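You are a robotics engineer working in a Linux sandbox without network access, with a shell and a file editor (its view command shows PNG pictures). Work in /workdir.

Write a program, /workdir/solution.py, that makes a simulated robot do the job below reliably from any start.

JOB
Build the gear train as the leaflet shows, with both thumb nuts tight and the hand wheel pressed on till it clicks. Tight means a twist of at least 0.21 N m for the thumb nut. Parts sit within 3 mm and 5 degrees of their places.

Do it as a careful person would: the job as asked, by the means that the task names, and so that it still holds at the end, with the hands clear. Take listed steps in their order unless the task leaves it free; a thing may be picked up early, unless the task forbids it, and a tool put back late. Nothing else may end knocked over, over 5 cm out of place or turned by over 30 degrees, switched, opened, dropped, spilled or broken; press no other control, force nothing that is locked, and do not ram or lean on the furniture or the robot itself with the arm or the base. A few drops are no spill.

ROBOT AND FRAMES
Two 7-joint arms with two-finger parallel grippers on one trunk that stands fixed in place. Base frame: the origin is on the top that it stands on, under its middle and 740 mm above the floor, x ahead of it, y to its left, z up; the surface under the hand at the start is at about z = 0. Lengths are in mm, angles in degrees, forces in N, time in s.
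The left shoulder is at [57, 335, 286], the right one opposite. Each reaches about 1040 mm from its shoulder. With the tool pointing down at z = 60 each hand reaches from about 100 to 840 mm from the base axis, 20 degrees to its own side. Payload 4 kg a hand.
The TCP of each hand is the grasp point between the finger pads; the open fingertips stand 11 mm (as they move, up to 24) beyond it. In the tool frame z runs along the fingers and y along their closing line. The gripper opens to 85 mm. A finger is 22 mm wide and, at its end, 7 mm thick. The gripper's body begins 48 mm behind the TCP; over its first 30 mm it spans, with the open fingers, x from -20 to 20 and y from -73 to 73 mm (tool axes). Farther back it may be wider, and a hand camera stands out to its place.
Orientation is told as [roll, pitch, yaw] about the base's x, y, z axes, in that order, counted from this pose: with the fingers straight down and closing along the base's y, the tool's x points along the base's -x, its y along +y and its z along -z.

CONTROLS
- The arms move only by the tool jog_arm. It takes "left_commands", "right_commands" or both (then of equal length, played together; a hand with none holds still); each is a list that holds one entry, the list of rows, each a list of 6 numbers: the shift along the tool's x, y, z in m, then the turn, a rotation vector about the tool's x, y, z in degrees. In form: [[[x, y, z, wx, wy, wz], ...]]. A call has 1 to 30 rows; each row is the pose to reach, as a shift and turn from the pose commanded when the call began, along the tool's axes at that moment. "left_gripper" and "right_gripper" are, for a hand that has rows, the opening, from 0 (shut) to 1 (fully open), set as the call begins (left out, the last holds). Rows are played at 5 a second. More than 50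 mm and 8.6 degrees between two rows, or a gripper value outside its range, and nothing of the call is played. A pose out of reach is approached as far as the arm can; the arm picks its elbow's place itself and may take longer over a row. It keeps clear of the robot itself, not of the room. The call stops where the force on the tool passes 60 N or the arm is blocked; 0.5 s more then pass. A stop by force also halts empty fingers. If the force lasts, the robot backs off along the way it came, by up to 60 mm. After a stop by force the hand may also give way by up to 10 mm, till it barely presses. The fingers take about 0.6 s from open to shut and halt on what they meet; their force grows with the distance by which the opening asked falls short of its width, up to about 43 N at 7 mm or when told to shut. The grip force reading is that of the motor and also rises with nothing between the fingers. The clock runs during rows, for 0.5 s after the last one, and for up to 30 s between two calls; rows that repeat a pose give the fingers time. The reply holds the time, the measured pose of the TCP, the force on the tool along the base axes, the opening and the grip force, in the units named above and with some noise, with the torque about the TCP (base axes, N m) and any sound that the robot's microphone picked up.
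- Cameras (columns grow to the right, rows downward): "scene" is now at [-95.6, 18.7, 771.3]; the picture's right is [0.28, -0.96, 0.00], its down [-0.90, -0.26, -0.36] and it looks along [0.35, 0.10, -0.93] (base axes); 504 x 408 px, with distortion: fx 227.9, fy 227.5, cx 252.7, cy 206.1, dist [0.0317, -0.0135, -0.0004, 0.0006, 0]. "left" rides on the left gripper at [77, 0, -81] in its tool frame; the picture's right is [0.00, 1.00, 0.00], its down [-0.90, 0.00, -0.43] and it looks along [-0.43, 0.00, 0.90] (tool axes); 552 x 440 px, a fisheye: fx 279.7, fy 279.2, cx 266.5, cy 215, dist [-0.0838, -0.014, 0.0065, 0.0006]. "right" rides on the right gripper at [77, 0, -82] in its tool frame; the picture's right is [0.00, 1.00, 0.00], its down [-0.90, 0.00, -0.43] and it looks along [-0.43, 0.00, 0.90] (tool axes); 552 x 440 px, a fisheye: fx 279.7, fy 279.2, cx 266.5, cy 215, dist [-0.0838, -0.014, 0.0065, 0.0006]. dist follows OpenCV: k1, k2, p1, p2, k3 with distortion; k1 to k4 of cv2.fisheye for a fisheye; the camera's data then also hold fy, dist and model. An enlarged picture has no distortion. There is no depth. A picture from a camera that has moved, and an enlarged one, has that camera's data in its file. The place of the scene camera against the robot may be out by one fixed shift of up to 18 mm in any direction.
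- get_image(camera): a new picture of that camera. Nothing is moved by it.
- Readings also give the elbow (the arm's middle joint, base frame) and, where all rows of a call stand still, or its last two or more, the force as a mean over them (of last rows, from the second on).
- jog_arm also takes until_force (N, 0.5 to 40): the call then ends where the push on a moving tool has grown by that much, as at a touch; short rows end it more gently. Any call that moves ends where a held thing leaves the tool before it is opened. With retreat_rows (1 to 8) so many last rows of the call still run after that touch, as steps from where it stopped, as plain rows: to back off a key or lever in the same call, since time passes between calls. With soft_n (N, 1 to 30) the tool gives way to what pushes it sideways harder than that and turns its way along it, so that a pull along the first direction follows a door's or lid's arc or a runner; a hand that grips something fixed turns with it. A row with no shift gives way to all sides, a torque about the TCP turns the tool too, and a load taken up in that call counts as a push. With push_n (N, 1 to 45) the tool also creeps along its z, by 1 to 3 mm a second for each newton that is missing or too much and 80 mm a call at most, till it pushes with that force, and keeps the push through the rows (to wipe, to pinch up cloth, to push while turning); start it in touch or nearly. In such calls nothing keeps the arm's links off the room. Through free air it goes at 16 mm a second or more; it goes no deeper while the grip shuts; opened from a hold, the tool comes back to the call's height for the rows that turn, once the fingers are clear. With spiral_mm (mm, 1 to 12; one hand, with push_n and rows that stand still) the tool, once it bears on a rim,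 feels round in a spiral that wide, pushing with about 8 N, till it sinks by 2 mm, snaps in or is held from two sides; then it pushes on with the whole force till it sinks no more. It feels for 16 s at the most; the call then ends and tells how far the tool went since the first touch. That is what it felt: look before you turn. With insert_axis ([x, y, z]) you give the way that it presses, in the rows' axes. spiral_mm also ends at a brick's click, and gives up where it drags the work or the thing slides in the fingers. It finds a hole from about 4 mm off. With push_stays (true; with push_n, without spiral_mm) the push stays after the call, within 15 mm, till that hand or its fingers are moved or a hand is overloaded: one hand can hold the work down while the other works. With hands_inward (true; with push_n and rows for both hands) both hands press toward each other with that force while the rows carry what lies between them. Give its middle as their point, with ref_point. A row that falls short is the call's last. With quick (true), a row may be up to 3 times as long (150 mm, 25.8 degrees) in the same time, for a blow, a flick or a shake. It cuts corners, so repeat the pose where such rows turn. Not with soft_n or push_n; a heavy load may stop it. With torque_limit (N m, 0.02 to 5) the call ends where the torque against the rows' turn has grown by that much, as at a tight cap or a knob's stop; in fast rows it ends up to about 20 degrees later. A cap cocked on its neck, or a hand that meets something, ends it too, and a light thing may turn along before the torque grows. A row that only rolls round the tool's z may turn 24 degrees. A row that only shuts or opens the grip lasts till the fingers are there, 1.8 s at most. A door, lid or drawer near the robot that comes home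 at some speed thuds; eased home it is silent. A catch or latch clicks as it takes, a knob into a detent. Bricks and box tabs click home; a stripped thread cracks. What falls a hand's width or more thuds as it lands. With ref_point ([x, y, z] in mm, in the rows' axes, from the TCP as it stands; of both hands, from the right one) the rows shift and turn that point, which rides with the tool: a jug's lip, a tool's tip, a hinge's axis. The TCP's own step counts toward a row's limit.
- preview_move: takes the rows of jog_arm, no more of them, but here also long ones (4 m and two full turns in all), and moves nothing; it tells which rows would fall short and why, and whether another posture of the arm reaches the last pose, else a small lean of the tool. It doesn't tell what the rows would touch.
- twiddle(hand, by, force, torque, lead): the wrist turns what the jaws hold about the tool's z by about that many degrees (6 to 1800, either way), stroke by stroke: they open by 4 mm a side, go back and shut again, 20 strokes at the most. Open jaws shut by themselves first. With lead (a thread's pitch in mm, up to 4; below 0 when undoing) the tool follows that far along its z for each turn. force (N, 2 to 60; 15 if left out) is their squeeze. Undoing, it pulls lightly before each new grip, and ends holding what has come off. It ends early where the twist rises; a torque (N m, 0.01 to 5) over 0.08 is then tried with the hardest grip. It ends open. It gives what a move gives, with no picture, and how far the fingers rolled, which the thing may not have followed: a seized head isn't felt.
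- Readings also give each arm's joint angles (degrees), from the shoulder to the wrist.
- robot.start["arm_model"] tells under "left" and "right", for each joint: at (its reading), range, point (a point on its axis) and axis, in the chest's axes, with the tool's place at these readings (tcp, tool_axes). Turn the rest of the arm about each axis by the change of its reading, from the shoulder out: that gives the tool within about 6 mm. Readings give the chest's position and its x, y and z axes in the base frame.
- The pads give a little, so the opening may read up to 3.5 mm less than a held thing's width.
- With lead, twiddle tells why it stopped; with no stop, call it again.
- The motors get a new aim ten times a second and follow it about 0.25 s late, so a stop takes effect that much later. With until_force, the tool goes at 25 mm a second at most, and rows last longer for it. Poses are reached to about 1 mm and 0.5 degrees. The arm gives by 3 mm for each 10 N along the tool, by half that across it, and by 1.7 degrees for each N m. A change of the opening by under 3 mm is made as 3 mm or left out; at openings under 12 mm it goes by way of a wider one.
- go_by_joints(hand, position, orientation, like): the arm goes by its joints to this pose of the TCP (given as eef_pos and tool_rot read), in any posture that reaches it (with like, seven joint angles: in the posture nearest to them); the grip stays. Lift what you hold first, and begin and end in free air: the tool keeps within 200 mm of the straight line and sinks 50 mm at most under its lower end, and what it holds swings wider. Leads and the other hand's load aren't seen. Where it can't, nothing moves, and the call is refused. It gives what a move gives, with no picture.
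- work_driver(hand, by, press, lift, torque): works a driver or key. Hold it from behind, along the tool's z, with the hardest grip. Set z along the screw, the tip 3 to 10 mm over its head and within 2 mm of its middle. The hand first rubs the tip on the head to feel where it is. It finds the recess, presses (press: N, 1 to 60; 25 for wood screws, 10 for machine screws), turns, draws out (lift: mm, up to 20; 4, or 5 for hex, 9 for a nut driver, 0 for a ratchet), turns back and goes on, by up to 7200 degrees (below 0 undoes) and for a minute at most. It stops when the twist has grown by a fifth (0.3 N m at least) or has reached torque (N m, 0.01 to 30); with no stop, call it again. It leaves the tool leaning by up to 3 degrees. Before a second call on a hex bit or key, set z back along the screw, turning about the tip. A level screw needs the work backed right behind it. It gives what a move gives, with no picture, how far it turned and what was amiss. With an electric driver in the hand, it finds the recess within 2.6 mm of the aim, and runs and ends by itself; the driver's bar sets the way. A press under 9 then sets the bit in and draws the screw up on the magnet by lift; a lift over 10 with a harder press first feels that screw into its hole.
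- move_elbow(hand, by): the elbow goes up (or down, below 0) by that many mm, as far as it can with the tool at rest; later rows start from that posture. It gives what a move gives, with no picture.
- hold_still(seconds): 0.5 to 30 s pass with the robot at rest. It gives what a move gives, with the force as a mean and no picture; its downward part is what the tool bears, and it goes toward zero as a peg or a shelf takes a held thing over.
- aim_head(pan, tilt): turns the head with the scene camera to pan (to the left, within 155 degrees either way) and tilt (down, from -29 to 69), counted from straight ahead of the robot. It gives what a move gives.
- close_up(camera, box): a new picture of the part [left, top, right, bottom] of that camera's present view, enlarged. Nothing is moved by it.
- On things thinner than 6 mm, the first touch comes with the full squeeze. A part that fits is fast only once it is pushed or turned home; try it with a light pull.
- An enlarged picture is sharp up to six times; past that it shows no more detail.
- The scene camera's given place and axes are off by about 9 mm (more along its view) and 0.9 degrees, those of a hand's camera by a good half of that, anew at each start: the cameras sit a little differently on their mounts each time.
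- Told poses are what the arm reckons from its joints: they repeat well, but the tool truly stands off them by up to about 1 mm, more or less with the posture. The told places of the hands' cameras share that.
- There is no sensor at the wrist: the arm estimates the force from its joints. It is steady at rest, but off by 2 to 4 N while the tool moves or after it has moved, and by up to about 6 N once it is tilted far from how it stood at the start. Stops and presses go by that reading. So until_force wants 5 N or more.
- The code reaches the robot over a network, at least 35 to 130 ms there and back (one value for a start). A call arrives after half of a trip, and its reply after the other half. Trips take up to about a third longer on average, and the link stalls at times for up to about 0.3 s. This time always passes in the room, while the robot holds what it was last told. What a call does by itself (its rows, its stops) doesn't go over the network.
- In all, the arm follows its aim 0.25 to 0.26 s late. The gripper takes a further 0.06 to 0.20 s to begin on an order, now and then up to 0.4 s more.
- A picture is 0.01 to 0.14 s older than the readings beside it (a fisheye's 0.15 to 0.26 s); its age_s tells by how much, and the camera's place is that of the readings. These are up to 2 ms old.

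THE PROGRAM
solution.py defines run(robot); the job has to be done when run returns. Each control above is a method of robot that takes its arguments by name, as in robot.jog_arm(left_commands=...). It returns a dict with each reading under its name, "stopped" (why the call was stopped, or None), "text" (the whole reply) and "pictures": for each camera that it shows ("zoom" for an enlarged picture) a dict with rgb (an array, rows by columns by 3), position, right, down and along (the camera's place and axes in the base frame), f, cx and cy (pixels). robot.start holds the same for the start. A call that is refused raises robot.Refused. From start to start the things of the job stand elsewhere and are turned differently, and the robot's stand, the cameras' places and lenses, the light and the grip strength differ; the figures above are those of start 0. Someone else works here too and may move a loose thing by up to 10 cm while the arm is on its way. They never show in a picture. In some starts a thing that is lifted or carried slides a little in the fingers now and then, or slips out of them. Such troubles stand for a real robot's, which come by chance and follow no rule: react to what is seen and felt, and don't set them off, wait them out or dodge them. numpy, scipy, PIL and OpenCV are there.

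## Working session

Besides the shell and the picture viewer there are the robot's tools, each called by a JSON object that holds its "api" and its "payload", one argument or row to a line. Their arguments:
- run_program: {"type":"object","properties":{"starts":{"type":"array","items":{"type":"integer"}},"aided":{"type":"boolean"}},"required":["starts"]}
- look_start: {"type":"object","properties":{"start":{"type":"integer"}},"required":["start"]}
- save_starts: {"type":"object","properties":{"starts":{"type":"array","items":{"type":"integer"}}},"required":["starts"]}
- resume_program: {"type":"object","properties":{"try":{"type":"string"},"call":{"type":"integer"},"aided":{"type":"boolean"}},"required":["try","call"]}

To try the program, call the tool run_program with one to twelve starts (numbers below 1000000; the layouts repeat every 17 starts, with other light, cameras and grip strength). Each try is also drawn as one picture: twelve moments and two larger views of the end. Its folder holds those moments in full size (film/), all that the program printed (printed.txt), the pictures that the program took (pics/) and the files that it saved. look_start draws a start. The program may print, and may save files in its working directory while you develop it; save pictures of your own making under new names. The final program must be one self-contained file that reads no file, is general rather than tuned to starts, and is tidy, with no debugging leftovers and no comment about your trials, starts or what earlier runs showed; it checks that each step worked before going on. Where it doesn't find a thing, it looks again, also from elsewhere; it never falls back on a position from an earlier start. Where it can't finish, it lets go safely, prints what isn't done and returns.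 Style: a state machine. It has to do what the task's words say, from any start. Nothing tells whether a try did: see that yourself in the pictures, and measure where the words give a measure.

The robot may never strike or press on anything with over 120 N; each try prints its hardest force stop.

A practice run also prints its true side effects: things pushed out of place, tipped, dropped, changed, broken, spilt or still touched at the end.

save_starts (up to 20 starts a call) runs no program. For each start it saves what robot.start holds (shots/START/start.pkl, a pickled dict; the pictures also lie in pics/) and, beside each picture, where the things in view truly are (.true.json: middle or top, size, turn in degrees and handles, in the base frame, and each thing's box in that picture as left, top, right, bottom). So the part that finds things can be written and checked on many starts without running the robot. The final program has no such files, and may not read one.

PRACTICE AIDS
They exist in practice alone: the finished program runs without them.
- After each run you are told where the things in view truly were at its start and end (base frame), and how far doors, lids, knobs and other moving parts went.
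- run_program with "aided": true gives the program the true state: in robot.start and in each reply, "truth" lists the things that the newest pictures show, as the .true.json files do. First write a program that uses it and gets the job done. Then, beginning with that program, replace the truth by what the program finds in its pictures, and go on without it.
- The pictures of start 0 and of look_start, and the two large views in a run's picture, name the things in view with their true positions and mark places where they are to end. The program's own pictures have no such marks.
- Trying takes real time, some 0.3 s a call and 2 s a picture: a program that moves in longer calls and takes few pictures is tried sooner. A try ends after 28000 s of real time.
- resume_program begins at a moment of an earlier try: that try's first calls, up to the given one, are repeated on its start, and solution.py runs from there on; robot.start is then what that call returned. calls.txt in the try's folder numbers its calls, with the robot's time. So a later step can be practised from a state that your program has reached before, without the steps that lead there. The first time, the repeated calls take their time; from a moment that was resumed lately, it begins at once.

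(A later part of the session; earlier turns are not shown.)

```bash
cd /workdir; cat src/40_room.py src/50_plan.py
```

```text
# ---------------------------------------------------------------------------- the bench

TRUNK_RADIUS = 52.0
ARM_BASE_RADIUS = 52.0
BRACKET = slab((84, 25), 70, 150) - (22, 0, 0)     # on the trunk, for the head's pole
FLATS = (((0, 0, 0), PLATE_HALF, PLATE_TOP), ((0, STAND_OFFSET, 0), STAND_HALF, RACK_TOP),
         (RACK_OFFSET, RACK_HALF, RACK_TOP))


def block(centre, top, radius=0.0, half=(0.0, 0.0), yaw=0.0):
    """An upright prism over a rectangle that is grown by a radius."""
    return [centre[0], centre[1], yaw, half[0], half[1], radius, top]


def part_blocks(part, margin):
    if not part.directed:
        return [block(part.foot, part.foot[2] + top + margin, radius * TEETH_OUT + margin)
                for radius, _, top in part.kind.profile]
    blocks = []
    for solid in part.solids:
        centre = solid.mean(0)
        half = np.abs(to_local(np.array([*centre, part.yaw]), solid)).max(0)
        blocks.append(block(centre, centre[2] + half[2] + margin, margin, half, part.yaw))
    return blocks


def beyond(first, second):
    """The distance from a corner's region, given the distances beyond its two sides."""
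    outside = np.hypot(np.maximum(first, 0), np.maximum(second, 0))
    return outside + np.minimum(np.maximum(first, second), 0)


def clearances(blocks, points):
    """How far each point is from the nearest block; below 0 inside it."""
    x, y, yaw, half_x, half_y, radius, top = np.asarray(blocks, float).T
    cos, sin = np.cos(np.radians(yaw)), np.sin(np.radians(yaw))
    dx, dy = points[..., 0, None] - x, points[..., 1, None] - y
    beside = beyond(np.abs(dx * cos + dy * sin) - half_x, np.abs(dy * cos - dx * sin) - half_y)
    return beyond(beside - radius, points[..., 2, None] - top).min(-1)


def clearance(blocks, body, poses):
    """How near a body of spheres in the tool frame comes to the blocks at these poses."""
    poses = np.atleast_2d(poses)
    centres = np.einsum("pij,sj->psi", attitude(poses), body[:, :3]) + poses[:, None, :3]
    return (clearances(blocks, centres) - body[:, 3]).min()


@dataclass
class Bench:
    """Where things stand, as last seen."""

    arms: list
    plate: np.ndarray = None
    leaflet: np.ndarray = None      # the middle of its front edge; its own y runs backward
    parts: list = field(default_factory=list)   # the loose ones
    mounted: list = field(default_factory=list)
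    tiles: list = field(default_factory=list)   # the head's last sights of the table
    measured: bool = False      # whether the hands' cameras have made these places exact

    def wanted(self):
        """The kinds of the parts that are still to be mounted, the widest first."""
        kinds = dict.fromkeys(step.kind for step in STEPS[len(self.mounted):])
        return sorted(kinds, key=lambda kind: -kind.radius)

    def loose(self, kind):
        return [part for part in self.parts if part.kind is kind]

    def holds(self, point):
        """Whether a point lies in the work area, which ends at the leaflet."""
        return (distance(point, self.plate) < 600 and point[0] > -130
                and to_local(self.leaflet, point)[1] < 110)

    def floor(self, point):
        """The height of the flat thing under a point."""
        local = to_local(self.plate, point)
        for middle, half, top in FLATS:
            if np.all(np.abs(local - middle)[:2] < half):
                return top
        return 0.0

    def rests_plainly(self, part):
        """Whether a part is where one picture is enough to tell how it lies."""
        if part.kind is BRIDGE:
            return distance(part.foot, to_base(self.plate, (0, STAND_OFFSET, 0))) < 15
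        return not part.fallen and part.foot[2] < RACK_TOP + 1

    def is_table(self, point):
        """Whether the head has seen bare table all round a point."""
        points = np.concatenate([disc(point, radius) for radius in (8, 18, 28)])
        return any(tile.sample(tile.likeness(("wood",)), tile.project(points)).min() > 0
                   for tile in self.tiles)

    def pins(self):
        return [to_base(self.plate, cylinder((station, 0), PIN_RADIUS, PLATE_TOP, top))
                for station, top in PINS]

    def fixtures(self):
        """The plate, the stand and the rack with its pegs, as convex solids."""
        solids = [slab(half, 0, top) + middle for middle, half, top in FLATS]
        solids += [slab((6, STAND_HALF[1]), 0, STAND_TOP + 6) + (s, STAND_OFFSET, 0)
                   for s in (-STAND_POST, STAND_POST)]
        solids += [cylinder((s, 0), 4, 0, 20) + RACK_OFFSET for s in RACK_PEGS]
        return [to_base(self.plate, solid) for solid in solids]

    def scenery(self):
        """The leaflet and the robot's feet, as convex solids."""
        tent = np.concatenate([LEAFLET_FACE, LEAFLET_FACE * (1, 0, 0) + (0, LEAFLET_DEPTH, 0)])
        return [to_base(self.leaflet, tent), cylinder((0, 0), TRUNK_RADIUS - 5, 0, 60), BRACKET,
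                *(cylinder(arm.shoulder, ARM_BASE_RADIUS - 5, 0, 150) for arm in self.arms)]

    def fixture_blocks(self, margin):
        pieces = [(middle, top, 0, half) for middle, half, top in FLATS]
        pieces += [((station, 0, 0), top, PIN_RADIUS, (0, 0)) for station, top in PINS]
        pieces += [((s, STAND_OFFSET, 0), STAND_TOP + 6, 1, (6, STAND_HALF[1]))
                   for s in (-STAND_POST, STAND_POST)]
        pieces += [(np.add(RACK_OFFSET, (s, 0, 0)), 22, PIN_RADIUS, (0, 0)) for s in RACK_PEGS]
        return [block(to_base(self.plate, middle), top, radius + margin, half, self.plate[3])
                for middle, top, radius, half in pieces]

    def standing_blocks(self, tight=False):
        """The robot's own feet, the leaflet as a stair, and whatever lies behind the leaflet."""
        blocks = [block((0, 0), 1000, TRUNK_RADIUS)]
        blocks += [block(arm.shoulder, arm.shoulder[2], ARM_BASE_RADIUS) for arm in self.arms]
        if self.leaflet is not None:
            back, top = LEAFLET_RIDGE
            margin = 1 if tight else 10 if self.measured else 30
            for share in np.linspace(0, 1, 14, endpoint=False):
                half = (LEAFLET_HALF_WIDTH, (LEAFLET_DEPTH - share * back) / 2)
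                centre = to_base(self.leaflet, (0, LEAFLET_DEPTH - half[1], 0))
                blocks.append(block(centre, top * (share + 1 / 14) + margin, margin, half,
                                    self.leaflet[3]))
            behind = to_base(self.leaflet, (0, LEAFLET_DEPTH + 500, 0))
            blocks.append(block(behind, top, 0, (1000, 500), self.leaflet[3]))
        return blocks

    def blocks(self, without=None, tight=False):
        """All that is in the way; tight blocks leave only the margin of the hand's spheres."""
        others = [part for part in self.parts + self.mounted if part is not without]
        return (self.standing_blocks(tight) + self.fixture_blocks(-0.5 if tight else 1.5)
                + [piece for part in others for piece in part_blocks(part, -0.5 if tight else 3)])

    def give_way_to(self, arm):
        for other in self.arms:
            if other is not arm and not other.parked:
                other.rise(TRAVEL_HEIGHT)
                other.park(self.way_on(other, other.rest, FULL_OPENING))

    def routes(self, arm, start, end, body, without=None):
        """Ways between two poses that keep the body clear, in one swing or by one corner."""
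        blocks = self.blocks(without)
        least = min(4.0, clearance(blocks, body, [start, end]) - 0.5)
        spots = [start[:2], end[:2]]
        spots += [(arm.shoulder + reach * direction(arm.sign * angle))[:2]
                  for reach in range(270, 661, 65) for angle in range(-90, 91, 12)]
        corners = [arm.wound((*spot, high[2]), like[3], like[4])
                   for spot in spots for like in (end, start)
                   for high in sorted((start, end), key=lambda pose: -pose[2])]
        corners.sort(key=lambda c: round(distance(start, c) + distance(c, end) - c[2] / 4))
        direct = [arm.swing(start, end)] if abs(start[2] - end[2]) < 80 else []
        cornered = (arm.swing(start, corner) + arm.swing(corner, end) for corner in corners
                    if arm.wrist_turn(corner) < WRIST_TURN_LIMIT)
        for way in itertools.chain(direct, cornered):
            poses = subdivide([start, *way], 15.0, 8.0)
            if arm.in_range(poses, spare=-6) and clearance(blocks, body, poses) >= least:
                yield way

    def way_to(self, arm, end, body=None, opening=None):
        arm.raise_elbow()
        if body is None:
            body = np.vstack([hand_spheres(width) for width in (arm.opening, opening or 0)])
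        ways = itertools.islice(self.routes(arm, arm.pose, end, body), 12)
        return next(filter(arm.reaches, ways), None)

    def way_on(self, arm, end, opening):
        """An empty hand that finds no way on first goes back the way it came."""
        way = self.way_to(arm, end, opening=opening)
        if not way and arm.way_back and arm.reaches(arm.way_back):
            arm.take(arm.way_back)
            way = self.way_to(arm, end, opening=opening)
        return way

    def handiest(self, point):
        return cheapest(self.arms, lambda arm: abs(distance(arm.shoulder, point) - EASY_REACH))

    def standpoints(self, arm, point, heading, z):
        """Clear poses of the open hand from which its camera sees a point, the nearest first."""
        ideal = point - 35 * direction(heading)
        for place in (ideal, *disc(ideal, 45, 8), *disc(ideal, 90, 8)):
            reach = np.clip(distance(place, arm.shoulder), 275, 680)
            place = arm.shoulder + reach * direction(arm.azimuth(place))
            pose = arm.wound((*place[:2], z), heading)
            if (distance(pose, point) < 260 and arm.wrist_turn(pose) < WRIST_TURN_LIMIT
                    and clearance(self.blocks(), hand_spheres(FULL_OPENING), pose) > 15):
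                yield pose

    def visit(self, arm, point, turns, heights=(TRAVEL_HEIGHT, 180.0)):
        """Takes the hand to one such pose for each turn of it, if it can; yields at each."""
        for turn, z in zip(turns, itertools.cycle(heights)):
            poses = self.standpoints(arm, point, arm.azimuth(point) + turn, z)
            for pose in itertools.islice(poses, 2):
                self.give_way_to(arm)
                way = self.way_to(arm, pose, opening=FULL_OPENING)
                if way:
                    arm.take(way, opening=FULL_OPENING)
                    yield pose
                    break


# ---------------------------------------------------------------------------- planning

FINGER_ROOM = 16.0          # how much wider than a part the fingers open
TIGHT_ROOM = 7.0            # the same, where the part lies close to something
FINGER_GAP = 1.8            # between the fingertips and what a part stands on
CARRY_HEIGHT = 98.0         # of a carried part's lowest point
UPRIGHT_LEANS = (0, 10, -10, 20, -20, 30, -30, 38, -38)
LEAN_RANGE = (-44.0, 60.0)  # beyond it the camera or the wrist comes too near the table


def across(radius):
    """The opening of fingers that hold a round section, which may have teeth."""
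    return 2 * TEETH_OUT * radius - 1


@dataclass(frozen=True)
class Hold:
    """Where and how the fingers take a part."""

    heading: float
    lean: float
    level: float        # along the part's axis, from its foot
    width: float
    room: float = FINGER_ROOM
    aside: float = 0.0  # off that axis, toward the heading
    rise: float = 0.0

    @classmethod
    def usual(cls, part, heading, lean=0.0, room=FINGER_ROOM):
        """An upright part is held by its hub, a toppled one where it is widest."""
        if not part.toppled:
            return cls(heading, lean, part.kind.grip, part.kind.width, room)
        radius, bottom, top = max(part.kind.profile)
        return cls(heading, lean, (bottom + top) / 2, across(radius), room)

    @property
    def opening(self):
        return self.width + self.room

    def turn(self, part):
        """From the hand's heading to the part's yaw, in whole quarter turns."""
        if part.directed:
            return 90 * round(wrap(part.yaw - self.heading) / 90)
        return 180 if self.lean > 0 else 0

    def upright_lean(self, part):
        """The lean at which the hand has the part as nearly upright as it can."""
        return float(np.clip(self.lean + direction(self.turn(part))[0] * part.tilt, *LEAN_RANGE))

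    def rights(self, part):
        """Whether that stands the part up, or at least lays it from its head on its side."""
        tilt_left = abs(part.tilt) - abs(self.upright_lean(part) - self.lean)
        return tilt_left < (90 if part.tilt > 150 else part.kind.safe_tilt)

    def pose(self, arm, part):
        heading = part.yaw - self.turn(part) if part.directed else self.heading
        axes = attitude((0, 0, 0, heading, self.lean))
        dip = PAD_HALF_WIDTH * axes[2, 0]   # of the pads' low corner under their middle
        tips = part.place(self.aside * direction(heading - part.yaw) + self.level * UP)
        if part.toppled:
            tips += 7.0 * axes[:, 2]
        else:
            tips += abs(dip) * UP + 0.9 * dip * direction(heading)
        floor = 0.0 if part.kind is BRIDGE else part.bottom
        tips[2] = max(tips[2], floor + FINGER_GAP + abs(dip)) + self.rise
        return arm.wound(tips - finger_reach(self.width) * axes[:, 2], heading, self.lean)


class Grip:
    """How a part sits in a hand that took it at a pose, and at what lean it is put down."""

    def __init__(self, arm, part, hold, pose):
        self.arm, self.part, self.hold, self.start = arm, part, hold, pose
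        self.turn = hold.turn(part)
        self.sense, endwise, _ = direction(self.turn).round()
        self.foot = (part.foot - pose[:3]) @ attitude(pose) * (1, abs(endwise), 1)
        self.lean = pose[4] + hold.rights(part) * (hold.upright_lean(part) - hold.lean)

    def tilt_at(self, lean):
        return self.part.tilt - self.sense * (lean - self.start[4])

    def part_at(self, pose):
        return Part(self.part.kind, pose[:3] + attitude(pose) @ self.foot, pose[3] + self.turn,
                    self.tilt_at(pose[4]))

    def pose_for(self, foot, heading):
        position = foot - attitude((0, 0, 0, heading, self.lean)) @ self.foot
        return self.arm.wound(position, heading, self.lean)

    def lifted(self, pose, bottom=CARRY_HEIGHT):
        return at_height(pose, pose[2] + bottom - self.part_at(pose).bottom)

    def standing(self, spot, heading):
        """The lowest pose over a spot that the part and the fingers allow."""
        pose = self.pose_for(spot, heading)
        pose[:2] += (spot - self.part_at(pose).middle)[:2]
        pose, axes = self.lifted(pose, spot[2]), attitude(pose)
        corner = finger_reach(self.hold.width) * axes[2, 2] - PAD_HALF_WIDTH * abs(axes[2, 0])
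        return at_height(pose, max(pose[2], FINGER_GAP - corner))

    @property
    def body(self):
        held = self.part_at(self.start).points[::2]
        held = (held - self.start[:3]) @ attitude(self.start)
        return np.vstack([hand_spheres(self.hold.width), np.c_[held, np.full(len(held), 2.0)]])


@dataclass
class Plan:
    arm: Arm
    hold: Hold
    goal_heading: float
    spot: np.ndarray = None     # where the part is set down on its way; None: on its pin


def room_at(arm, pose, opening, blocks):
    """The room that the open hand has on its way down to a pose; below 0 if it has none."""
    way = subdivide([at_height(pose, TRAVEL_HEIGHT + 20), pose], 20.0, 8.0)
    if arm.wrist_turn(pose) > WRIST_TURN_LIMIT or not arm.in_range(way):
        return -math.inf
    body = hand_spheres(opening)
    if clearance([block((0, 0), 0, 1e4)], body[body[:, 3] > 12], pose) < 2:
        return -math.inf
    return clearance(blocks, body, way)


class Planner:
    """Chooses the arm and the hold, and a free spot where no hold leads straight to the pin."""

    def __init__(self, bench):
        self.bench = bench
        self.tried = []     # poses that this step has used: a second attempt prefers others

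    def cost(self, arm, pose, opening, blocks):
        """How strained, cramped or stale a pose is; endless where the hand has no room."""
        room = room_at(arm, pose, opening, blocks)
        repeats = sum(np.all(np.abs(pose - old) < (6, 6, 4, 25, 7)) for old in self.tried)
        return arm.wrist_turn(pose) / 15 - min(room, 14.0) + 10 * repeats if room > 0 else math.inf

    def headings(self, part):
        if part.directed:
            return [part.yaw, part.yaw + 180]
        return self.bench.plate[3] + np.arange(0, 360, 15)

    def usual_holds(self, part, leans, room=FINGER_ROOM):
        return [Hold.usual(part, heading, lean, room)
                for lean in leans for heading in self.headings(part)]

    def odd_holds(self, part):
        """Holds that get a part out of a tight place: off its middle, higher up, end to end."""
        kind = part.kind
        plain = [hold for room in (FINGER_ROOM, TIGHT_ROOM)
                 for hold in self.usual_holds(part, (0, 18, -18, 36, -36), room)]
        if not part.toppled:
            asides = range(-90, 91, 15) if kind is BRIDGE else (-6, -3, 0, 3, 6)
            return [replace(hold, aside=aside, rise=rise) for hold in plain for aside in asides
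                    for rise in (0, 5) if hold.room == TIGHT_ROOM]
        holds = [replace(hold, level=level, width=across(radius), rise=rise)
                 for hold in plain for radius, bottom, top in kind.profile
                 for level in np.linspace(bottom - 3, top + 3, 5) for rise in (0, 3)]
        if abs(abs(part.tilt) - 90) < 15:
            holds += [replace(hold, heading=hold.heading + 90, level=kind.height / 2,
                              width=kind.height, aside=aside, rise=rise)
                      for hold in plain for aside in range(-8, 9, 2) for rise in (0, 6)]
        return holds

    def righting_holds(self, part):
        leans = np.linspace(*LEAN_RANGE, 27) if part.fallen else UPRIGHT_LEANS
        return [hold for hold in self.usual_holds(part, leans) if hold.rights(part)]

    def obstacles(self, part, width, room):
        """What is in the way of the fingers, with the wider sections of a toppled part."""
        own = [piece for piece, (radius, _, _) in zip(part_blocks(part, 1), part.kind.profile)
               if part.toppled and across(radius) > width]
        return np.array(self.bench.blocks(part, tight=room < FINGER_ROOM) + own)

    def grips(self, arm, part, holds):
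        """Those of the holds that the hand has room for, the easiest first."""
        obstacles, usual = functools.cache(self.obstacles), Hold.usual(part, 0)

        def cost(grip):
            hold = grip.hold
            oddness = (abs(hold.level - usual.level) + abs(hold.aside)) / 5 + hold.rise / 2
            leaning = max(abs(hold.lean), abs(grip.lean)) / (4 if part.fallen else 1)
            return (self.cost(arm, grip.start, hold.opening, obstacles(part, hold.width, hold.room))
                    + oddness + leaning + abs(grip.tilt_at(grip.lean)) - hold.room)

        return cheapest([Grip(arm, part, hold, hold.pose(arm, part)) for hold in holds], cost)

    def seat_poses(self, arm, step):
        """The clear poses for holding a part on its pin, with the fingers across the row."""
        seated = Part(step.kind, to_base(arm.plate, (step.station, 0, step.let_go)), arm.plate[3])
        poses = [Hold.usual(seated, seated.yaw + turn).pose(arm, seated) for turn in (0, 180)]
        opening, blocks = step.kind.width + FINGER_ROOM, self.bench.standing_blocks()
        return cheapest(poses, lambda pose: self.cost(arm, pose, opening, blocks))

    def free_spots(self, part, step):
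        """Places for a part from which some arm can take it straight to its pin."""
        bench = self.bench
        blocks = bench.blocks(without=part)
        placers = [arm for arm in bench.arms if self.seat_poses(arm, step)]
        posts = [(0, 0)] + [arm.shoulder for arm in bench.arms]

        def cost(spot):
            there = Part(part.kind, spot, bench.plate[3])
            room = clearances(blocks, there.points).min()
            handy = any(arm.in_range(Hold.usual(there, 0).pose(arm, there), spare=35)
                        for arm in placers)
            aside = min(distance(spot, post) for post in posts)
            if room < 22 or not handy or aside < 165 or not bench.is_table(spot):
                return math.inf
            repeats = sum(distance(spot, old) < 50 for old in self.tried)
            return (distance(spot, part.foot) / 10 + distance(spot, bench.plate) / 20
                    + 10 * repeats - min(room, 50))

        spots = to_base(bench.plate, grid(range(-330, 331, 30), range(-240, 121, 30)))
        return cheapest(spots, cost)

    def can_right(self, part, blocks):
        """Whether a hand can stand the part up, once it has settled on the table."""
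        tilt = min((0, *part.kind.falls), key=lambda tilt: abs(tilt - part.tilt))
        part = part.moved(0 * UP, tilt=tilt - part.tilt)
        part = part.moved(-part.bottom * UP)
        return any(room_at(arm, hold.pose(arm, part), hold.opening, blocks) > 8
                   for hold in self.righting_holds(part) for arm in self.bench.arms)

    def releases(self, grip, spots):
        """The spots where the hand can set the part down, each with its pose there.

        A part that stays toppled is laid so that it can be stood up next.
        """
        blocks, opening = self.bench.blocks(without=grip.part), grip.hold.width + FINGER_ROOM
        turns = [-grip.turn] if grip.part.kind is BRIDGE else range(0, 360, 20)
        for spot in spots:
            poses = [grip.standing(spot, self.bench.plate[3] + turn) for turn in turns]
            for pose in cheapest(poses, lambda pose: self.cost(grip.arm, pose, opening, blocks)):
                if grip.hold.rights(grip.part) or self.can_right(grip.part_at(pose), blocks):
                    yield spot, pose
                    break

    def way_to_grasp(self, grip):
        arm, grasp = grip.arm, grip.start
        self.bench.give_way_to(arm)
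        arm.raise_elbow()
        hover = at_height(grasp, max(TRAVEL_HEIGHT, grip.lifted(grasp)[2]))
        ways = self.bench.routes(arm, arm.pose, hover, hand_spheres(grip.hold.opening))
        return next((way for way in itertools.islice(ways, 2) if arm.reaches([*way, grasp])), None)

    def leads_on(self, grip, there, goal):
        """Whether the arm, having gone that way to the grasp, can carry the part to the goal."""
        lifted = grip.lifted(grip.start)
        carries = self.bench.routes(grip.arm, lifted, grip.lifted(goal), grip.body, grip.part)
        return any(grip.arm.reaches([*there, lifted, *carry, goal])
                   for carry in itertools.islice(carries, 2))

    def straight_to_pin(self, arm, part, step, holds):
        goals = [] if part.fallen else self.seat_poses(arm, step)
        for grip in self.grips(arm, part, holds)[:6] if goals else []:
            there = self.way_to_grasp(grip)
            for goal in goals if there else []:
                reversed_bridge = abs(wrap(grip.part_at(goal).yaw - arm.plate[3])) > 90
                if part.kind is BRIDGE and reversed_bridge:
                    continue
                if self.leads_on(grip, there, goal):
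                    return Plan(arm, grip.hold, goal[3])
        return None

    def by_way_of_spot(self, arm, part, step, holds):
        attitudes = {}
        for grip in self.grips(arm, part, holds):
            attitudes.setdefault((grip.hold.heading, grip.hold.lean), grip)
        spots = self.free_spots(part, step)[:40] if attitudes else []
        for grip in itertools.islice(attitudes.values(), 30):
            there = self.way_to_grasp(grip)
            releases = self.releases(grip, spots if there else [])
            for spot, goal in itertools.islice(releases, 0, 9, 3):
                if self.leads_on(grip, there, goal):
                    return Plan(arm, grip.hold, goal[3], spot)
        return None

    def plan(self, part, step):
        pin = to_base(self.bench.plate, (step.station, 0, 0))

        def strain(arm):
            reaches = [distance(point, arm.shoulder) for point in (part.foot, pin)]
            return max(abs(reach - EASY_REACH) for reach in reaches) + 40 * arm.parked

        ways = ((self.straight_to_pin, self.usual_holds(part, (0,))),
                (self.straight_to_pin, self.usual_holds(part, (0,), TIGHT_ROOM)),
                (self.by_way_of_spot, self.righting_holds(part)),
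                (self.by_way_of_spot, self.odd_holds(part)))
        for (way, holds), arm in itertools.product(ways, cheapest(self.bench.arms, strain)):
            plan = way(arm, part, step, holds)
            if plan:
                return plan
        raise Setback(f"no arm can take the {part.kind.name}")
```

```bash
cd /workdir; cat src/60_eyes.py; cat work/d.sh; cat dev/log.py
```

```text
# ---------------------------------------------------------------------------- finding things

GOOD_MATCH = 0.9            # of an outline with a patch, from which a part is plainly seen
FAIR_MATCH = 0.68
MOSTLY = 0.6                # of a part has to be in sight for it to be judged
SHADES = {SPACER: (1.0, math.inf), PILLAR: (0.0, 0.62)}     # of colourless parts on the grey plate
UNDERSIDES = {NUT: 6.3, WHEEL: 1.5}     # the radius at which the brass neck or the bore shows
BACKDROPS = {       # the parts that a part may be dropped on, and is told from by its colour
    RED: (BRIDGE,), YELLOW: (BRIDGE, RED), GREEN: (BRIDGE, RED, YELLOW), PILLAR: (BRIDGE,),
    SPACER: (RED, YELLOW), PINION: (RED, YELLOW, GREEN), NUT: (BRIDGE, GREEN),
    WHEEL: (BRIDGE, RED, YELLOW, GREEN)}
HEAD_TILT = 66.0
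TILES = grid((90, 440), (-390, 0, 390))     # the middles of the head camera's enlarged pictures
TILE_HALF = (210.0, 230.0)
DARK = ("grey", "black")
NOT_WHITE = ("wood", *DARK)
PLATE_PATTERN = (
    (DARK, grid(range(-115, 116, 23), (-35, 0, 35), PLATE_TOP)),
    (("wood",), rectangle(np.add(PLATE_HALF, 12), 0, 8)),
    (("white", "blue"), grid(range(-100, 101, 20), [STAND_OFFSET], STAND_TOP + 6)))
BRIDGE_PATTERN = (      # about the middle of its ring
    (("blue",), disc((0, 0, 0), 8.5, 12)),
    (("white",), grid(range(-160, 55, 12), (-8, 8))),
    (NOT_WHITE, grid(range(-160, 55, 12), (-19, 19))))
ROUND_PLATE = rectangle((165, 100), PLATE_TOP, 5) + (0, 28, 0)
LEAFLET_SLOPE = np.array([(1, 0, 0), (0, *LEAFLET_RIDGE), (0, 0, 0)])
LEAFLET_FACE = grid((-LEAFLET_HALF_WIDTH, LEAFLET_HALF_WIDTH), (0, 1)) @ LEAFLET_SLOPE
LEAFLET_PATTERN = (
    (("white",), (rectangle((200, 0.47), 0, 15) + (0, 0.5, 0)) @ LEAFLET_SLOPE),
    (("white", "grey"), grid(range(-180, 181, 30), (0.1, 0.2, 0.5, 0.8)) @ LEAFLET_SLOPE),
    (("wood",), (rectangle((224, 0.54), 0, 15) + (0, 0.5, 0)) @ LEAFLET_SLOPE))


def rated(sights, part):
    quality = np.mean([sight.agreement(part.colours, part.solids) for sight in sights])
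    return replace(part, quality=quality)


def best_of(parts):
    return max(parts, key=lambda part: part.quality)


def clearly_better(part, usual):
    return part.quality > usual.quality + np.clip((1 - usual.quality) / 2, 0.015, 0.06)


def refined(sights, part, freely=False):
    """The part laid onto its outline; freely, also in its height and its tilt."""
    def changed(changes):
        return part.moved(changes[:3], *changes[3:])

    turns = part.directed
    spreads = np.array([10, 10, 8 * freely, 15 * turns, 8 * turns * freely]) + 0.01
    changes = fit(sights, part.colours, lambda changes: changed(changes).solids, spreads,
                  (10, 6, 6, 6))
    return rated(sights, changed(changes))


def lies(kind, tilts):
    """The ways in which a round part may lie at these tilts, on a level of height 0."""
    for tilt, yaw in itertools.product(tilts, range(0, 360, 20)):
        part = Part(kind, np.zeros(3), yaw, tilt)
        if part.directed or yaw == 0:
            yield part.moved(-part.middle * (1, 1, 0) - part.bottom * UP)


def likeliest(sights, parts, freely=False):
    """The best of the ways that a part may lie; it has to beat a level first one clearly."""
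    first = refined(sights, parts[0], freely)
    if first.quality > GOOD_MATCH and len(sights) == 1:
        return first
    likely = cheapest(parts[1:], lambda part: -rated(sights, part).quality)[:3]
    best = best_of(refined(sights, part, freely) for part in likely)
    return best if first.directed or best.fallen and clearly_better(best, first) else first


def bridge_at(sights, pixel, z):
    """The bridge at a height, with its blue ring at a pixel of the first sight."""
    place = sights[0].on_level([pixel], z + BRIDGE.height)
    ring, _ = sights[0].match(BRIDGE_PATTERN, place, range(0, 360, 2))
    foot = to_base(ring, (-BRIDGE_RING, 0, -BRIDGE.height))
    return rated(sights, refined(sights[:1], Part(BRIDGE, foot, ring[3])))


def sighted(sights, part):
    """Where the lines of sight through the patches nearest to a part meet."""
    weights, sums = 0.001 * np.eye(3), 0.001 * part.middle
    for sight in sights:
        seen = [sight.on_level(pixel, part.middle[2])
                for pixel, area in sight.patches(part.kind.colours, part.middle[2])
                if area > part.kind.radius ** 2]
        for point in sorted(seen, key=lambda point: distance(point, part.middle))[:1]:
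            ray = (point - sight.position) / np.linalg.norm(point - sight.position)
            across = np.eye(3) - np.outer(ray, ray)
            weights, sums = weights + across, sums + across @ point
    return np.linalg.solve(weights, sums)


def contrast(sight, image, part, first, second):
    """How bright an image is at some points of a part's top, against some others."""
    image, top = cv2.blur(np.float32(image), (3, 3)), part.kind.height * UP
    pixels = (sight.project(part.place(points + top)) for points in (first, second))
    first, second = (np.median(sight.sample(image, some)) + 5 for some in pixels)
    return first / second


def shows_shade(sight, part):
    """Whether the top of a colourless part stands out from the plate, at its place or nearly."""
    darkest, brightest = SHADES[part.kind]
    image, beside = sight.rgb.mean(2), grid((-6, 0, 6), (-16, 16))
    rings = (disc(shift, (part.kind.radius + PIN_RADIUS) / 2, 48) for shift in disc(0 * UP, 2, 8))
    return any(darkest < contrast(sight, image, part, ring, beside) < brightest for ring in rings)


def roughness(sight, part):
    """How uneven the brightness is round a gear's hub."""
    image, scale = np.log(np.float32(sight.rgb[..., 1]) + 10), sight.scale(part.middle)
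    fine, coarse = (cv2.GaussianBlur(image, (0, 0), width * scale) for width in (0.5, 1.2))
    points = np.concatenate([disc(part.middle, radius) for radius in range(8, 17)])
    return np.median(sight.sample(np.abs(fine - coarse), sight.project(points)))


def shows_underside(sights, part):
    """Tells the sides of the parts that have much the same outline upside down.

    The green gear then shows its small teeth; a nut or the wheel is less red near its axis.
    """
    part = refined(sights, part, freely=True)
    if part.kind is GREEN:
        return np.median([roughness(sight, part) for sight in sights]) > 0.018
    rings = [disc((0, 0, 0), radius) for radius in (UNDERSIDES[part.kind], part.kind.radius - 2.5)]
    return np.median([contrast(sight, sight.rgb[..., 0], part, *rings) for sight in sights]) < 0.82


def register(sights, plate, mount, spreads):
    """The camera's mount and the plate's placement that best explain sights of the plate.

    The spreads are those of the camera's place, of its axes and of the plate's place.
    """
    def placement(changes):
        return plate + np.insert(changes[6:], 2, 0)

    def outline(changes):
        for sight in sights:
            sight.remount(mount + changes[:6])
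        return [to_base(placement(changes), slab(PLATE_HALF, 4, PLATE_TOP, 9))]

    spreads = np.repeat(spreads, 3) * np.r_[np.ones(8), 0.2] + 0.001
    changes = fit(sights, DARK, outline, spreads, (18, 12, 8, 4, 2, 1.5, 1))
    return mount + changes[:6], placement(changes)


def near(sight, pattern, rough, name):
    """A thing's placement, in a closer sight than the one that gave its rough placement."""
    places = rough[:3] + grid(range(-36, 37, 3), range(-36, 37, 3))
    placement, score = sight.match(pattern, places, rough[3] + np.arange(-9, 10, 1.5))
    if score < 0.3:
        raise Setback(f"the {name} is not to be seen")
    return placement


class Eyes:
    """Finds things in the cameras' pictures, and keeps the bench up to date."""

    def __init__(self, link, bench):
        self.link, self.bench = link, bench
        self.mount = np.zeros(6)    # of the head's camera
        self.whole = None           # its whole view
        self.woods = {name: wood_colour(picture["rgb"])
                      for name, picture in link.robot.start["pictures"].items()}

    def sight(self, camera, picture, mount):
        """A picture sorted by colour, against the table's colour in it or in the one before."""
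        self.woods[camera] = wood_colour(picture["rgb"], self.woods[camera])
        return Sight(picture, mount, self.woods[camera])

    def head_sight(self, points):
        sight = self.sight("scene", enlarge(self.link, "scene", self.whole, points), self.mount)
        return sight.without([solid for arm in self.bench.arms for solid in arm.solids])

    def hand_sight(self, arm, points):
        fingers = [(radius * BALL + centre) @ arm.axes.T + arm.position
                   for *centre, radius in hand_spheres(arm.opening) if centre[2] > -80]
        return self.sight(arm.side, arm.picture(points), arm.mount).without(fingers, 1.5)

    # ------------------------------------------------------------------ the fixed things

    def survey(self, pan):
        self.link("aim_head", pan=pan, tilt=HEAD_TILT)
        self.link("hold_still", seconds=0.5)
        self.mount = np.zeros(6)
        picture = self.link("get_image", camera="scene")["pictures"]["scene"]
        self.whole = self.sight("scene", picture, self.mount)
        rough, _ = self.whole.match(PLATE_PATTERN, grid(range(60, 650, 12), range(-500, 501, 12)),
                                    range(0, 360, 9))
        sight = self.head_sight(to_base(rough, ROUND_PLATE))
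        rough = near(sight, PLATE_PATTERN, rough, "plate")
        _, plate = register([sight], rough, self.mount, (0, 0, 10))
        self.bench.plate, self.bench.leaflet = plate, self.find_leaflet(plate)

    def find_leaflet(self, plate):
        """It stands behind the plate and faces the same way."""
        places = to_base(plate, grid(range(-252, 253, 6), range(110, 400, 6)))
        rough, _ = self.whole.match(LEAFLET_PATTERN, places, plate[3] + np.arange(-12, 13, 2))
        sight = self.head_sight(to_base(rough, LEAFLET_FACE * 1.2 - (0, 40, 0)))
        rough = near(sight, LEAFLET_PATTERN, rough, "leaflet")

        def placement(changes):
            return rough + np.insert(changes, 2, 0)

        return placement(fit([sight], ("white",),
                             lambda changes: [to_base(placement(changes), LEAFLET_FACE)],
                             (10, 10, 2), (10, 5, 3)))

    def calibrate(self, arm, sights):
        """Finds both the plate and how the camera sits on the hand, from sights all round it."""
        if len(sights) < 3:
            raise Setback(f"the {arm.side} hand cannot look round the base plate")
        rough = [near(sight, PLATE_PATTERN, self.bench.plate, "plate") for sight in sights]
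        arm.mount, arm.plate = register(sights, np.mean(rough, 0), arm.mount, (4, 0.7, 10))

    def anchor(self, plate):
        """Corrects the head's camera by the plate as the hands have found it."""
        sight = self.head_sight(to_base(self.bench.plate, ROUND_PLATE))
        shift = sight.told_axes @ (plate - self.bench.plate)[:3]
        self.mount, _ = register([sight], plate, self.mount + np.r_[shift, 0, 0, 0], (10, 0.9, 0))
        self.whole.remount(self.mount)
        self.bench.plate, self.bench.leaflet = plate, self.find_leaflet(plate)

    # ------------------------------------------------------------------ the loose parts

    def look_round(self):
        self.bench.tiles = [self.head_sight(middle + rectangle(TILE_HALF, 0)) for middle in TILES]
        self.update(self.bench.tiles)

    def blind_spots(self):
        """The places on the table that the robot's own shoulders and trunk hide from the head."""
        eye = self.whole.position
        hiders = [arm.shoulder + 50 * UP for arm in self.bench.arms] + [BRACKET.max(0) * (1, 0, 1)]
        return [eye + (hider - eye) * eye[2] / (eye[2] - hider[2]) for hider in hiders]

    def focus(self, sight, kind, but=None):
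        """The sight without the known things that could hide a part or be taken for one."""
        bench = self.bench
        alike, unlike = [] if kind is BRIDGE else bench.pins(), []
        for part in bench.parts + ([] if kind is BRIDGE else bench.mounted):
            if part is not but:
                (unlike if part.kind in BACKDROPS.get(kind, ()) else alike).extend(part.solids)
        if kind is SPACER:
            alike += bench.fixtures()
        sight = sight.without(unlike, 2.0, but=kind.colours)
        return sight.without(alike, 2.0).without(bench.scenery(), 5.0)

    def update(self, sights):
        for kind in self.bench.wanted():
            for sight in sights:
                self.follow(sight, kind)
                self.discover(self.focus(sight, kind), kind)

    def follow(self, sight, kind):
        """Finds the known parts again, or forgets them where their places are seen empty."""
        for part in self.bench.loose(kind):
            own = self.focus(sight, kind, but=part)
            if own.share_seen(part.solids) > MOSTLY:
                self.bench.parts.remove(part)
                if part.checked or kind is BRIDGE:
                    self.take_in(own, refined([own], part))
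                else:
                    self.take_in(own, self.round_part(own, kind, own.project(part.middle)))

    def discover(self, sight, kind):
        if kind is not BRIDGE:
            for pixel, area in sight.patches(kind.colours, kind.centre):
                if kind.radius ** 2 < area < 4 * kind.radius * (kind.height + kind.radius):
                    self.take_in(sight, self.round_part(sight, kind, pixel))
        elif not self.bench.loose(BRIDGE):
            for part in cheapest(list(self.bridges([sight])), lambda part: -part.quality)[:1]:
                self.take_in(sight, part)

    def take_in(self, sight, part):
        known = any(distance(other.middle, part.middle) < 12
                    for other in self.bench.loose(part.kind))
        if (not known and part.quality > FAIR_MATCH and self.bench.holds(part.foot)
                and sight.share_seen(part.solids) > MOSTLY):
            self.bench.parts.append(part)

    def round_part(self, sight, kind, pixel):
        floor = self.bench.floor(sight.on_level(pixel, kind.centre))
        return likeliest([sight], [
            lie.moved(sight.on_level(pixel, floor + lie.middle[2]) - lie.middle)
            for lie in lies(kind, (0, *kind.falls))])

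    def bridges(self, sights):
        """The bridge, at its likeliest height, for each blue patch that might be its ring."""
        for pixel, area in sights[0].patches(("blue",), STAND_TOP):
            if 120 < area < 1200:
                part = bridge_at(sights, pixel, STAND_TOP)
                if len(sights) > 1 or part.quality > 0.3 and not self.bench.rests_plainly(part):
                    part = best_of(bridge_at(sights, pixel, z) for z in range(0, 80, 15))
                yield part

    def examine(self, part, sights):
        """Finds from the first three clear sights how a part lies; with none, it is forgotten."""
        sights = (self.focus(sight, part.kind, but=part) for sight in sights)
        clear = (sight for sight in sights if sight.share_seen(part.solids) > MOSTLY)
        sights = list(itertools.islice(clear, 3))
        self.bench.parts.remove(part)
        if len(sights) == 1:
            part = refined(sights, part)
        elif sights and part.kind is BRIDGE:
            part = best_of([rated(sights, part), *self.bridges(sights)])
            part = refined(sights, part, freely=True)
        elif sights:
            part = self.lying(sights, part.kind, sighted(sights, part))
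        if sights and part.quality > FAIR_MATCH:
            self.bench.parts.append(replace(part, checked=True))

    def lying(self, sights, kind, middle):
        """A round part that rests on the level, unless it is clearly propped on something."""
        falls, tilts = (0, *kind.falls), range(0, 181, 20)
        if kind in (GREEN, *UNDERSIDES):
            order = -1 if shows_underside(sights, Part(kind, middle - kind.centre * UP)) else 1
            falls, tilts = falls[::order][:-1], tilts[::order][:-3]
        below = at_height(middle, self.bench.floor(middle))
        resting = likeliest(sights, [lie.moved(below) for lie in lies(kind, falls)])
        propped = likeliest(sights, [lie.moved(middle - lie.middle) for lie in lies(kind, tilts)],
                            freely=True)
        if clearances(self.bench.blocks(), propped.points).min() > 15:      # nothing props it
            propped = propped.moved(-propped.bottom * UP)
        sunk = clearances(self.bench.fixture_blocks(0), resting.points).min() < -3
        return propped if sunk or clearly_better(propped, resting) else resting

    def part_on_pin(self, arm, step):
        """The step's part at whatever height it sits on its pin; None if it is not there."""
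        kind = step.kind
        part = Part(kind, to_base(arm.plate, (step.station, 0, step.seat)), arm.plate[3])
        sight = self.hand_sight(arm, np.concatenate([part.points, disc(part.middle, 55)]))
        if kind in SHADES:
            return part if shows_shade(sight, part) else None
        part = best_of(rated([sight], part.moved(rise * UP)) for rise in range(-3, 60, 3))
        shift = fit([sight], kind.colours, lambda shift: part.moved(shift).solids,
                    (0.05, 0.05, 5), (6, 6, 6))
        part = rated([sight], part.moved(shift))
        return replace(part, checked=True) if part.quality > 0.5 else None
#!/bin/bash
# d.sh RUN PATTERN before after [nth] [width]
f=/workdir/runs/$1/detail.txt; n=$(grep -n "$2" $f | sed -n "${5:-1}p" | cut -d: -f1)
sed -n "$((n-$3)),$((n+$4))p" $f | grep -v "${X:-preview\|move_elbow\|parked}" | sed "s/{'[a-z]*_gripper': [0-9.]*}//; s/  */ /g; s/the force on the tool changed.*commanded p/TOUCH/" | cut -c1-${6:-180}

# ======== dev logging
import pickle, time as _time
np.set_printoptions(precision=1,suppress=True,linewidth=200)
LOG=[]; DET=open('detail.txt','w'); CUR={}
def det(*a): print(*a,file=DET); DET.flush()
_call=Link.__call__
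CAP=1500
def _snap(b):
    P=lambda p:(p.kind.name,p.foot.copy(),p.yaw,p.tilt,p.quality,p.checked)
    return dict(parts=[P(p) for p in b.bench.parts],mounted=[P(p) for p in b.bench.mounted],part=b.part and P(b.part),plate=b.bench.plate,leaflet=b.bench.leaflet,arms=[(a.mount.copy(),a.plate) for a in b.arms],mount=b.eyes.mount.copy(),woods=dict(b.eyes.woods))
def _logged(self,control,**k):
    CUR['all']=CUR.get('all',0)+1
    if CUR['all']>CAP or _time.process_time()>900: raise RuntimeError('dev cap')
    r=_call(self,control,**k); b=CUR.get('b')
    st=CUR.get('state','')
    if control=='preview_move':
        if 'fall short' in r['text']: det('     preview',r['text'][:170])
        return r
    if control in('close_up','get_image'):
        for n,p in r['pictures'].items():
            LOG.append(dict(state=st,tag=st,cam=k['camera'],pic=dict(p,rgb=cv2.imencode('.jpg',p['rgb'][...,::-1],[cv2.IMWRITE_JPEG_QUALITY,98,cv2.IMWRITE_JPEG_SAMPLING_FACTOR,cv2.IMWRITE_JPEG_SAMPLING_FACTOR_444])[1]),snap=_snap(b),truth=r.get('truth'),read={a:v for a,v in self.readings.items() if a not in('pictures','truth','text')},step=len(STEPS)-len(b.steps),grip=b.grip and dict(width=b.grip.hold.width,foot=b.grip.foot.copy(),lean=b.grip.lean,sense=b.grip.sense),kind=b.part.kind.name if b.part else None))
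        CUR['n']=CUR.get('n',0)+1; det('   pic',len(LOG)-1,k['camera'])
        return r
    CUR['n']=CUR.get('n',0)+1
    side='left' if 'left_commands' in k else 'right' if 'right_commands' in k else k.get('hand')
    if control in('move_elbow','go_by_joints'): det('  ',control,np.array(r[side+'_joint angles']),r['stopped'] or '',[x for x in r['text'].split('\n') if 'leant' in x] or '')
    elif side:
        if r[side+'_joint angles'][5]<0 and not CUR.get('flip'+side): print('FLIP',side,st); det('FLIP',r[side+'_joint angles'])
        CUR['flip'+side]=r[side+'_joint angles'][5]<0; CUR['elb']=min(CUR.get('elb',999),r[side+'_elbow'][2])
        arm=[a for a in b.arms if a.side==side][0]; s=''
        if b.part is not None and r.get('truth'):
            c=[t for t in r['truth'] if t['name']==b.part.kind.name]
            if c:
                t=min(c,key=lambda t:np.linalg.norm(np.array(t['centre'])-arm.position)); v=arm.axes.T@(np.array(t['centre'])-arm.position)
                s=f"| {t['centre']} rel {v} tilt {t['tilt']} z {t['foot_top_z']}"
                if b.grip is not None and st in('carry','grasp','set_down','seat','align') and arm.opening<b.part.kind.width+4:
                    if CUR.get('g') is not b.grip: CUR['g']=b.grip; CUR['v']=v
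                    if np.linalg.norm(v-CUR['v'])>2: s+=' !!SLIDE'; print('SLIDE',b.part.kind.name,st,v-CUR['v'],t['tilt']); CUR['v']=v
        ex=[x[:90] for x in r['text'].split('\n') if not x.startswith(('left_','right_','chest','head pan','time')) and 'allow' not in x and 'stopped in' not in x]
        opts={a:v for a,v in k.items() if 'commands' not in a and a!='hand'}
        det(f"  {CUR['n']} {r['time']} {side[0]} {arm.pose} w{arm.opening}/{r[side+'_grasp_force']:.0f} F{np.array(r[side+'_wrist_force'])}",opts or '',(r['stopped'] or '')[-150:-60] if control=='jog_arm' and 'commanded' in (r['stopped'] or '') else r['stopped'] or '',ex or '',s)
    return r
Link.__call__=_logged
def _wrap(name):
    f=getattr(Builder,name)
    def g(self):
        CUR['b']=self; CUR['state']=name; det(name.upper(),self.steps[0].kind.name if self.steps else '', 'cpu',round(_time.process_time()))
        try: r=f(self)
        except Setback as e: det('SETBACK',e); raise
        if name in('approach','examine','search','take_stock','inspect'):
            ps=self.bench.parts if name=='take_stock' else self.candidates() if self.steps and name!='inspect' else []
            T=[t for t in (LOG[-1]['truth'] or [])]
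            for p in ps:
                c=sorted([t for t in T if t['name']==p.kind.name],key=lambda t:distance(t['centre'],p.foot))[:1]
                det('   part',p.kind.name,p.foot,f'yaw {p.yaw:.0f} tilt {p.tilt:.0f} q {p.quality:.2f}','checked'*p.checked,*[f"| err {p.place((0,0,p.kind.height/2))-t['centre']} tilt {t['tilt']}" for t in c])
            if name in('examine','search'): print(name[0].upper(),end=' ')
        if name=='choose_grasp':
            p=self.plan; det('  plan',p.arm.side,self.part.foot,np.array(list(vars(p.hold).values())),round(p.goal_heading),p.spot)
            if self.part.fallen or p.hold.room<16: print(('R' if p.hold.rights(self.part) else 'M')+'t'*(p.hold.room<16),end=' ')
        return r
    setattr(Builder,name,g)
for _n in STATES: 
    if hasattr(Builder,_n): _wrap(_n)
_run=run
def run(robot):
    try: _run(robot)
    finally:
        pickle.dump(LOG,open('log.pkl','wb')); det('END cpu',_time.process_time()); print('calls',CUR.get('n'),'elbow',CUR.get('elb'),'cpu',round(_time.process_time()))
_park=Arm.park
def _p(self,way):
    _park(self,way); det('   parked',self.side,np.array(self.reading('joint angles')))
Arm.park=_p
```

```bash
cd /workdir; cp -r src work/src_ctx11; grep -n "INSPECT\|SETBACK" runs/041_start269/detail.txt | head -20; work/d.sh 041_start269 "INSPECT yellow" 40 5 1 200
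```

```text
120:INSPECT red gear cpu 8
151:INSPECT yellow gear cpu 8
153:SETBACK it is not on its pin
219:SETBACK the fingers met something on the way down
292:INSPECT yellow gear cpu 15
320:INSPECT short spacer cpu 16
451:INSPECT green gear cpu 21
489:INSPECT blue pinion cpu 22
519:INSPECT long pillar cpu 23
548:INSPECT long pillar cpu 23
550:SETBACK it is not on its pin
606:INSPECT long pillar cpu 26
648:INSPECT bearing bridge cpu 26
687:INSPECT thumb nut cpu 27
721:INSPECT thumb nut cpu 27
759:INSPECT hand wheel cpu 28
 94 170.9 r [339.4 161.6 135.4 45.3 -0.1] w14.8/43 F[ 1.1 -0.2 -1. ] | [339.0, 162.0, 117.0] rel [ 0. -0.4 18.4] tilt 0 z [97.0, 138.0]
ALIGN red gear cpu 8
 95 171.9 r [339.1 161.6 107.2 44.8 -0. ] w14.8/43 F[ 1.9 -0.2 -0.7] | [339.0, 162.0, 89.0] rel [ 0.2 -0.4 18.2] tilt 0 z [69.0, 109.0]
SEAT red gear cpu 8
 96 173.4 r [339. 161.8 99.2 44.8 -0. ] w14.8/43 F[ 0.4 -1. 0.5] {'until_force': 9.0} row 5 (right hand): TOUCH | [339.0, 162.0, 81.0] rel [ 0.1 -0.2 18.2] tilt 0 z [61.0, 101.0]
 97 185.6 r [338.6 161. 50. 45.1 1.2] w14.8/42 F[0.3 0.8 0.3] {'push_n': 10.0, 'spiral_mm': 3} stopped in row 5 (right hand): it sank and bears again, or is hel ['the right tool went since the first t
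LEAVE red gear cpu 8
 98 187.3 r [338.6 161. 49.9 45.1 1.2] w28.8/0 F[ 0.5 0.8 -0.3] | [339.0, 162.0, 32.0] rel [ 0.6 -0.4 17.9] tilt 0 z [12.0, 52.0]
 99 188.7 r [338.2 161.4 128.2 45.1 1.2] w28.8/0 F[ 0.3 0.4 -0.1] | [339.0, 162.0, 32.0] rel [-1. 0.5 96.2] tilt 0 z [12.0, 52.0]
INSPECT red gear cpu 8
 pic 25 right
FIND yellow gear cpu 8
CHOOSE_GRASP yellow gear cpu 8
 102 194.6 r [359.4 137.1 320.8 -80.1 0.2] w85.2/0 F[1.8 0.6 0.4] | [565.0, 216.0, 20.0] rel [ -43.4 -216.1 300.7] tilt 0 z [0.0, 40.0]
 103 198.8 r [ 525. -376.1 319.8 -80. 0.1] w85.2/0 F[1.1 0.1 1. ] | [565.0, 216.0, 20.0] rel [-576.7 -141.7 299. ] tilt 0 z [0.0, 40.0]
 104 202.9 r [ 124.5 -694.6 319.7 -79.9 0. ] w85.2/0 F[ 0.4 0.3 -0.3] | [565.0, 216.0, 20.0] rel [-819.2 -592.8 300.7] tilt 0 z [0.0, 40.0]
 plan left [564. 215.9 0. ] [345.1 0. 22. 15. 16. 0. 0. ] 45 None
APPROACH yellow gear cpu 8
 108 210.2 l [282.9 670.2 271.2 -14.9 0. ] w30.8/0 F[ 0.5 0.7 -0.7] | [565.0, 216.0, 20.0] rel [389.4 366.4 251.2] tilt 0 z [0.0, 40.0]
 109 214.6 l [563.9 215.4 128.4 -14.8 -0.1] w30.8/0 F[ 0.4 -0.1 -0.5] | [565.0, 216.0, 20.0] rel [ 1.1 -0.7 108.4] tilt 0 z [0.0, 40.0]
 pic 26 left
 112 216.9 l [564.2 215.7 123. -14.8 -0.1] w30.8/0 F[ 0.7 -0.4 0.7] | [565.0, 216.0, 20.0] rel [ 0.9 -0.5 103. ] tilt 0 z [0.0, 40.0]
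 113 220.1 l [564. 215.3 75.7 -14.8 -0.1] w30.8/0 F[ 0.3 -0.2 -0.9] {'until_force': 9.0} | [565.0, 216.0, 20.0] rel [ 0.9 -0.9 55.7] tilt 0 z [0.0, 40.0]
 pic 27 left
 part yellow gear [564.1 215.1 0. ] yaw 0 tilt -0 q 0.93 | err [-0.9 -0.9 0. ] tilt 0
GRASP yellow gear cpu 8
 116 222.4 l [564. 215.3 76. -15.3 0.4] w30.8/0 F[ 0.5 -0.2 -0.7] | [565.0, 216.0, 20.0] rel [ 0.4 -0.7 56. ] tilt 0 z [0.0, 40.0]
 117 223.4 l [564.1 215.3 75.9 -15.3 -0.1] w30.8/0 F[ 0.9 -0.3 -0.3] | [565.0, 216.0, 20.0] rel [ 0.8 -0.9 55.9] tilt 0 z [0.0, 40.0]
 118 224.4 l [564. 214.9 75.7 -14.8 0. ] w30.8/0 F[ 0.9 0.2 -0.3] | [565.0, 216.0, 20.0] rel [ 0.7 -1.8 55.7] tilt 0 z [0.0, 40.0]
 119 226.9 l [563.7 214.9 45.7 -14.8 0. ] w30.8/0 F[ 1.2 -0.3 0.3] {'until_force': 9.0} | [565.0, 216.0, 20.0] rel [ 1. -1.6 25.7] tilt 0 z [0.0, 40.0]
 120 228.7 l [563.7 214.9 45.7 -14.8 0. ] w14.0/42 F[ 1.1 -0.4 0.4] | [564.0, 215.0, 20.0] rel [ 0.3 -0.4 25.7] tilt 0 z [0.0, 40.0]
 121 230.4 l [563.8 214.5 144.5 -14.8 -0.1] w14.0/42 F[ 0.3 -0.1 -0.5] | [564.0, 215.0, 119.0] rel [ 0.1 -0.4 25.5] tilt 1 z [98.0, 139.0]
 122 233.9 l [329.5 142. 143.4 40.9 0. ] w14.0/43 F[ 0.4 -0.8 -1.5] | [330.0, 142.0, 117.0] rel [ 0.4 0.3 26.4] tilt 0 z [97.0, 137.0]
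 123 236.5 l [312.3 136.7 143.2 45. -0.1] w24.8/0 F[ 0.3 0.5 -1. ] | [504.0, 82.0, 24.0] rel [ 97.1 174.2 119. ] tilt 21 z [-8.0, 55.0]
DROP
RECOVER yellow gear cpu 8
INSPECT yellow gear cpu 8
 pic 28 left
SETBACK it is not on its pin
RECOVER yellow gear cpu 9
TAKE_STOCK yellow gear cpu 9
 126 241.1 l [361.1 492.8 243.3 64.7 -0.1] w85.2/0 F[-0.2 -0.2 -0.5] | [504.0, 82.0, 24.0] rel [-309.9 304.8 219.8] tilt 21 z [-8.0, 55.0]
```

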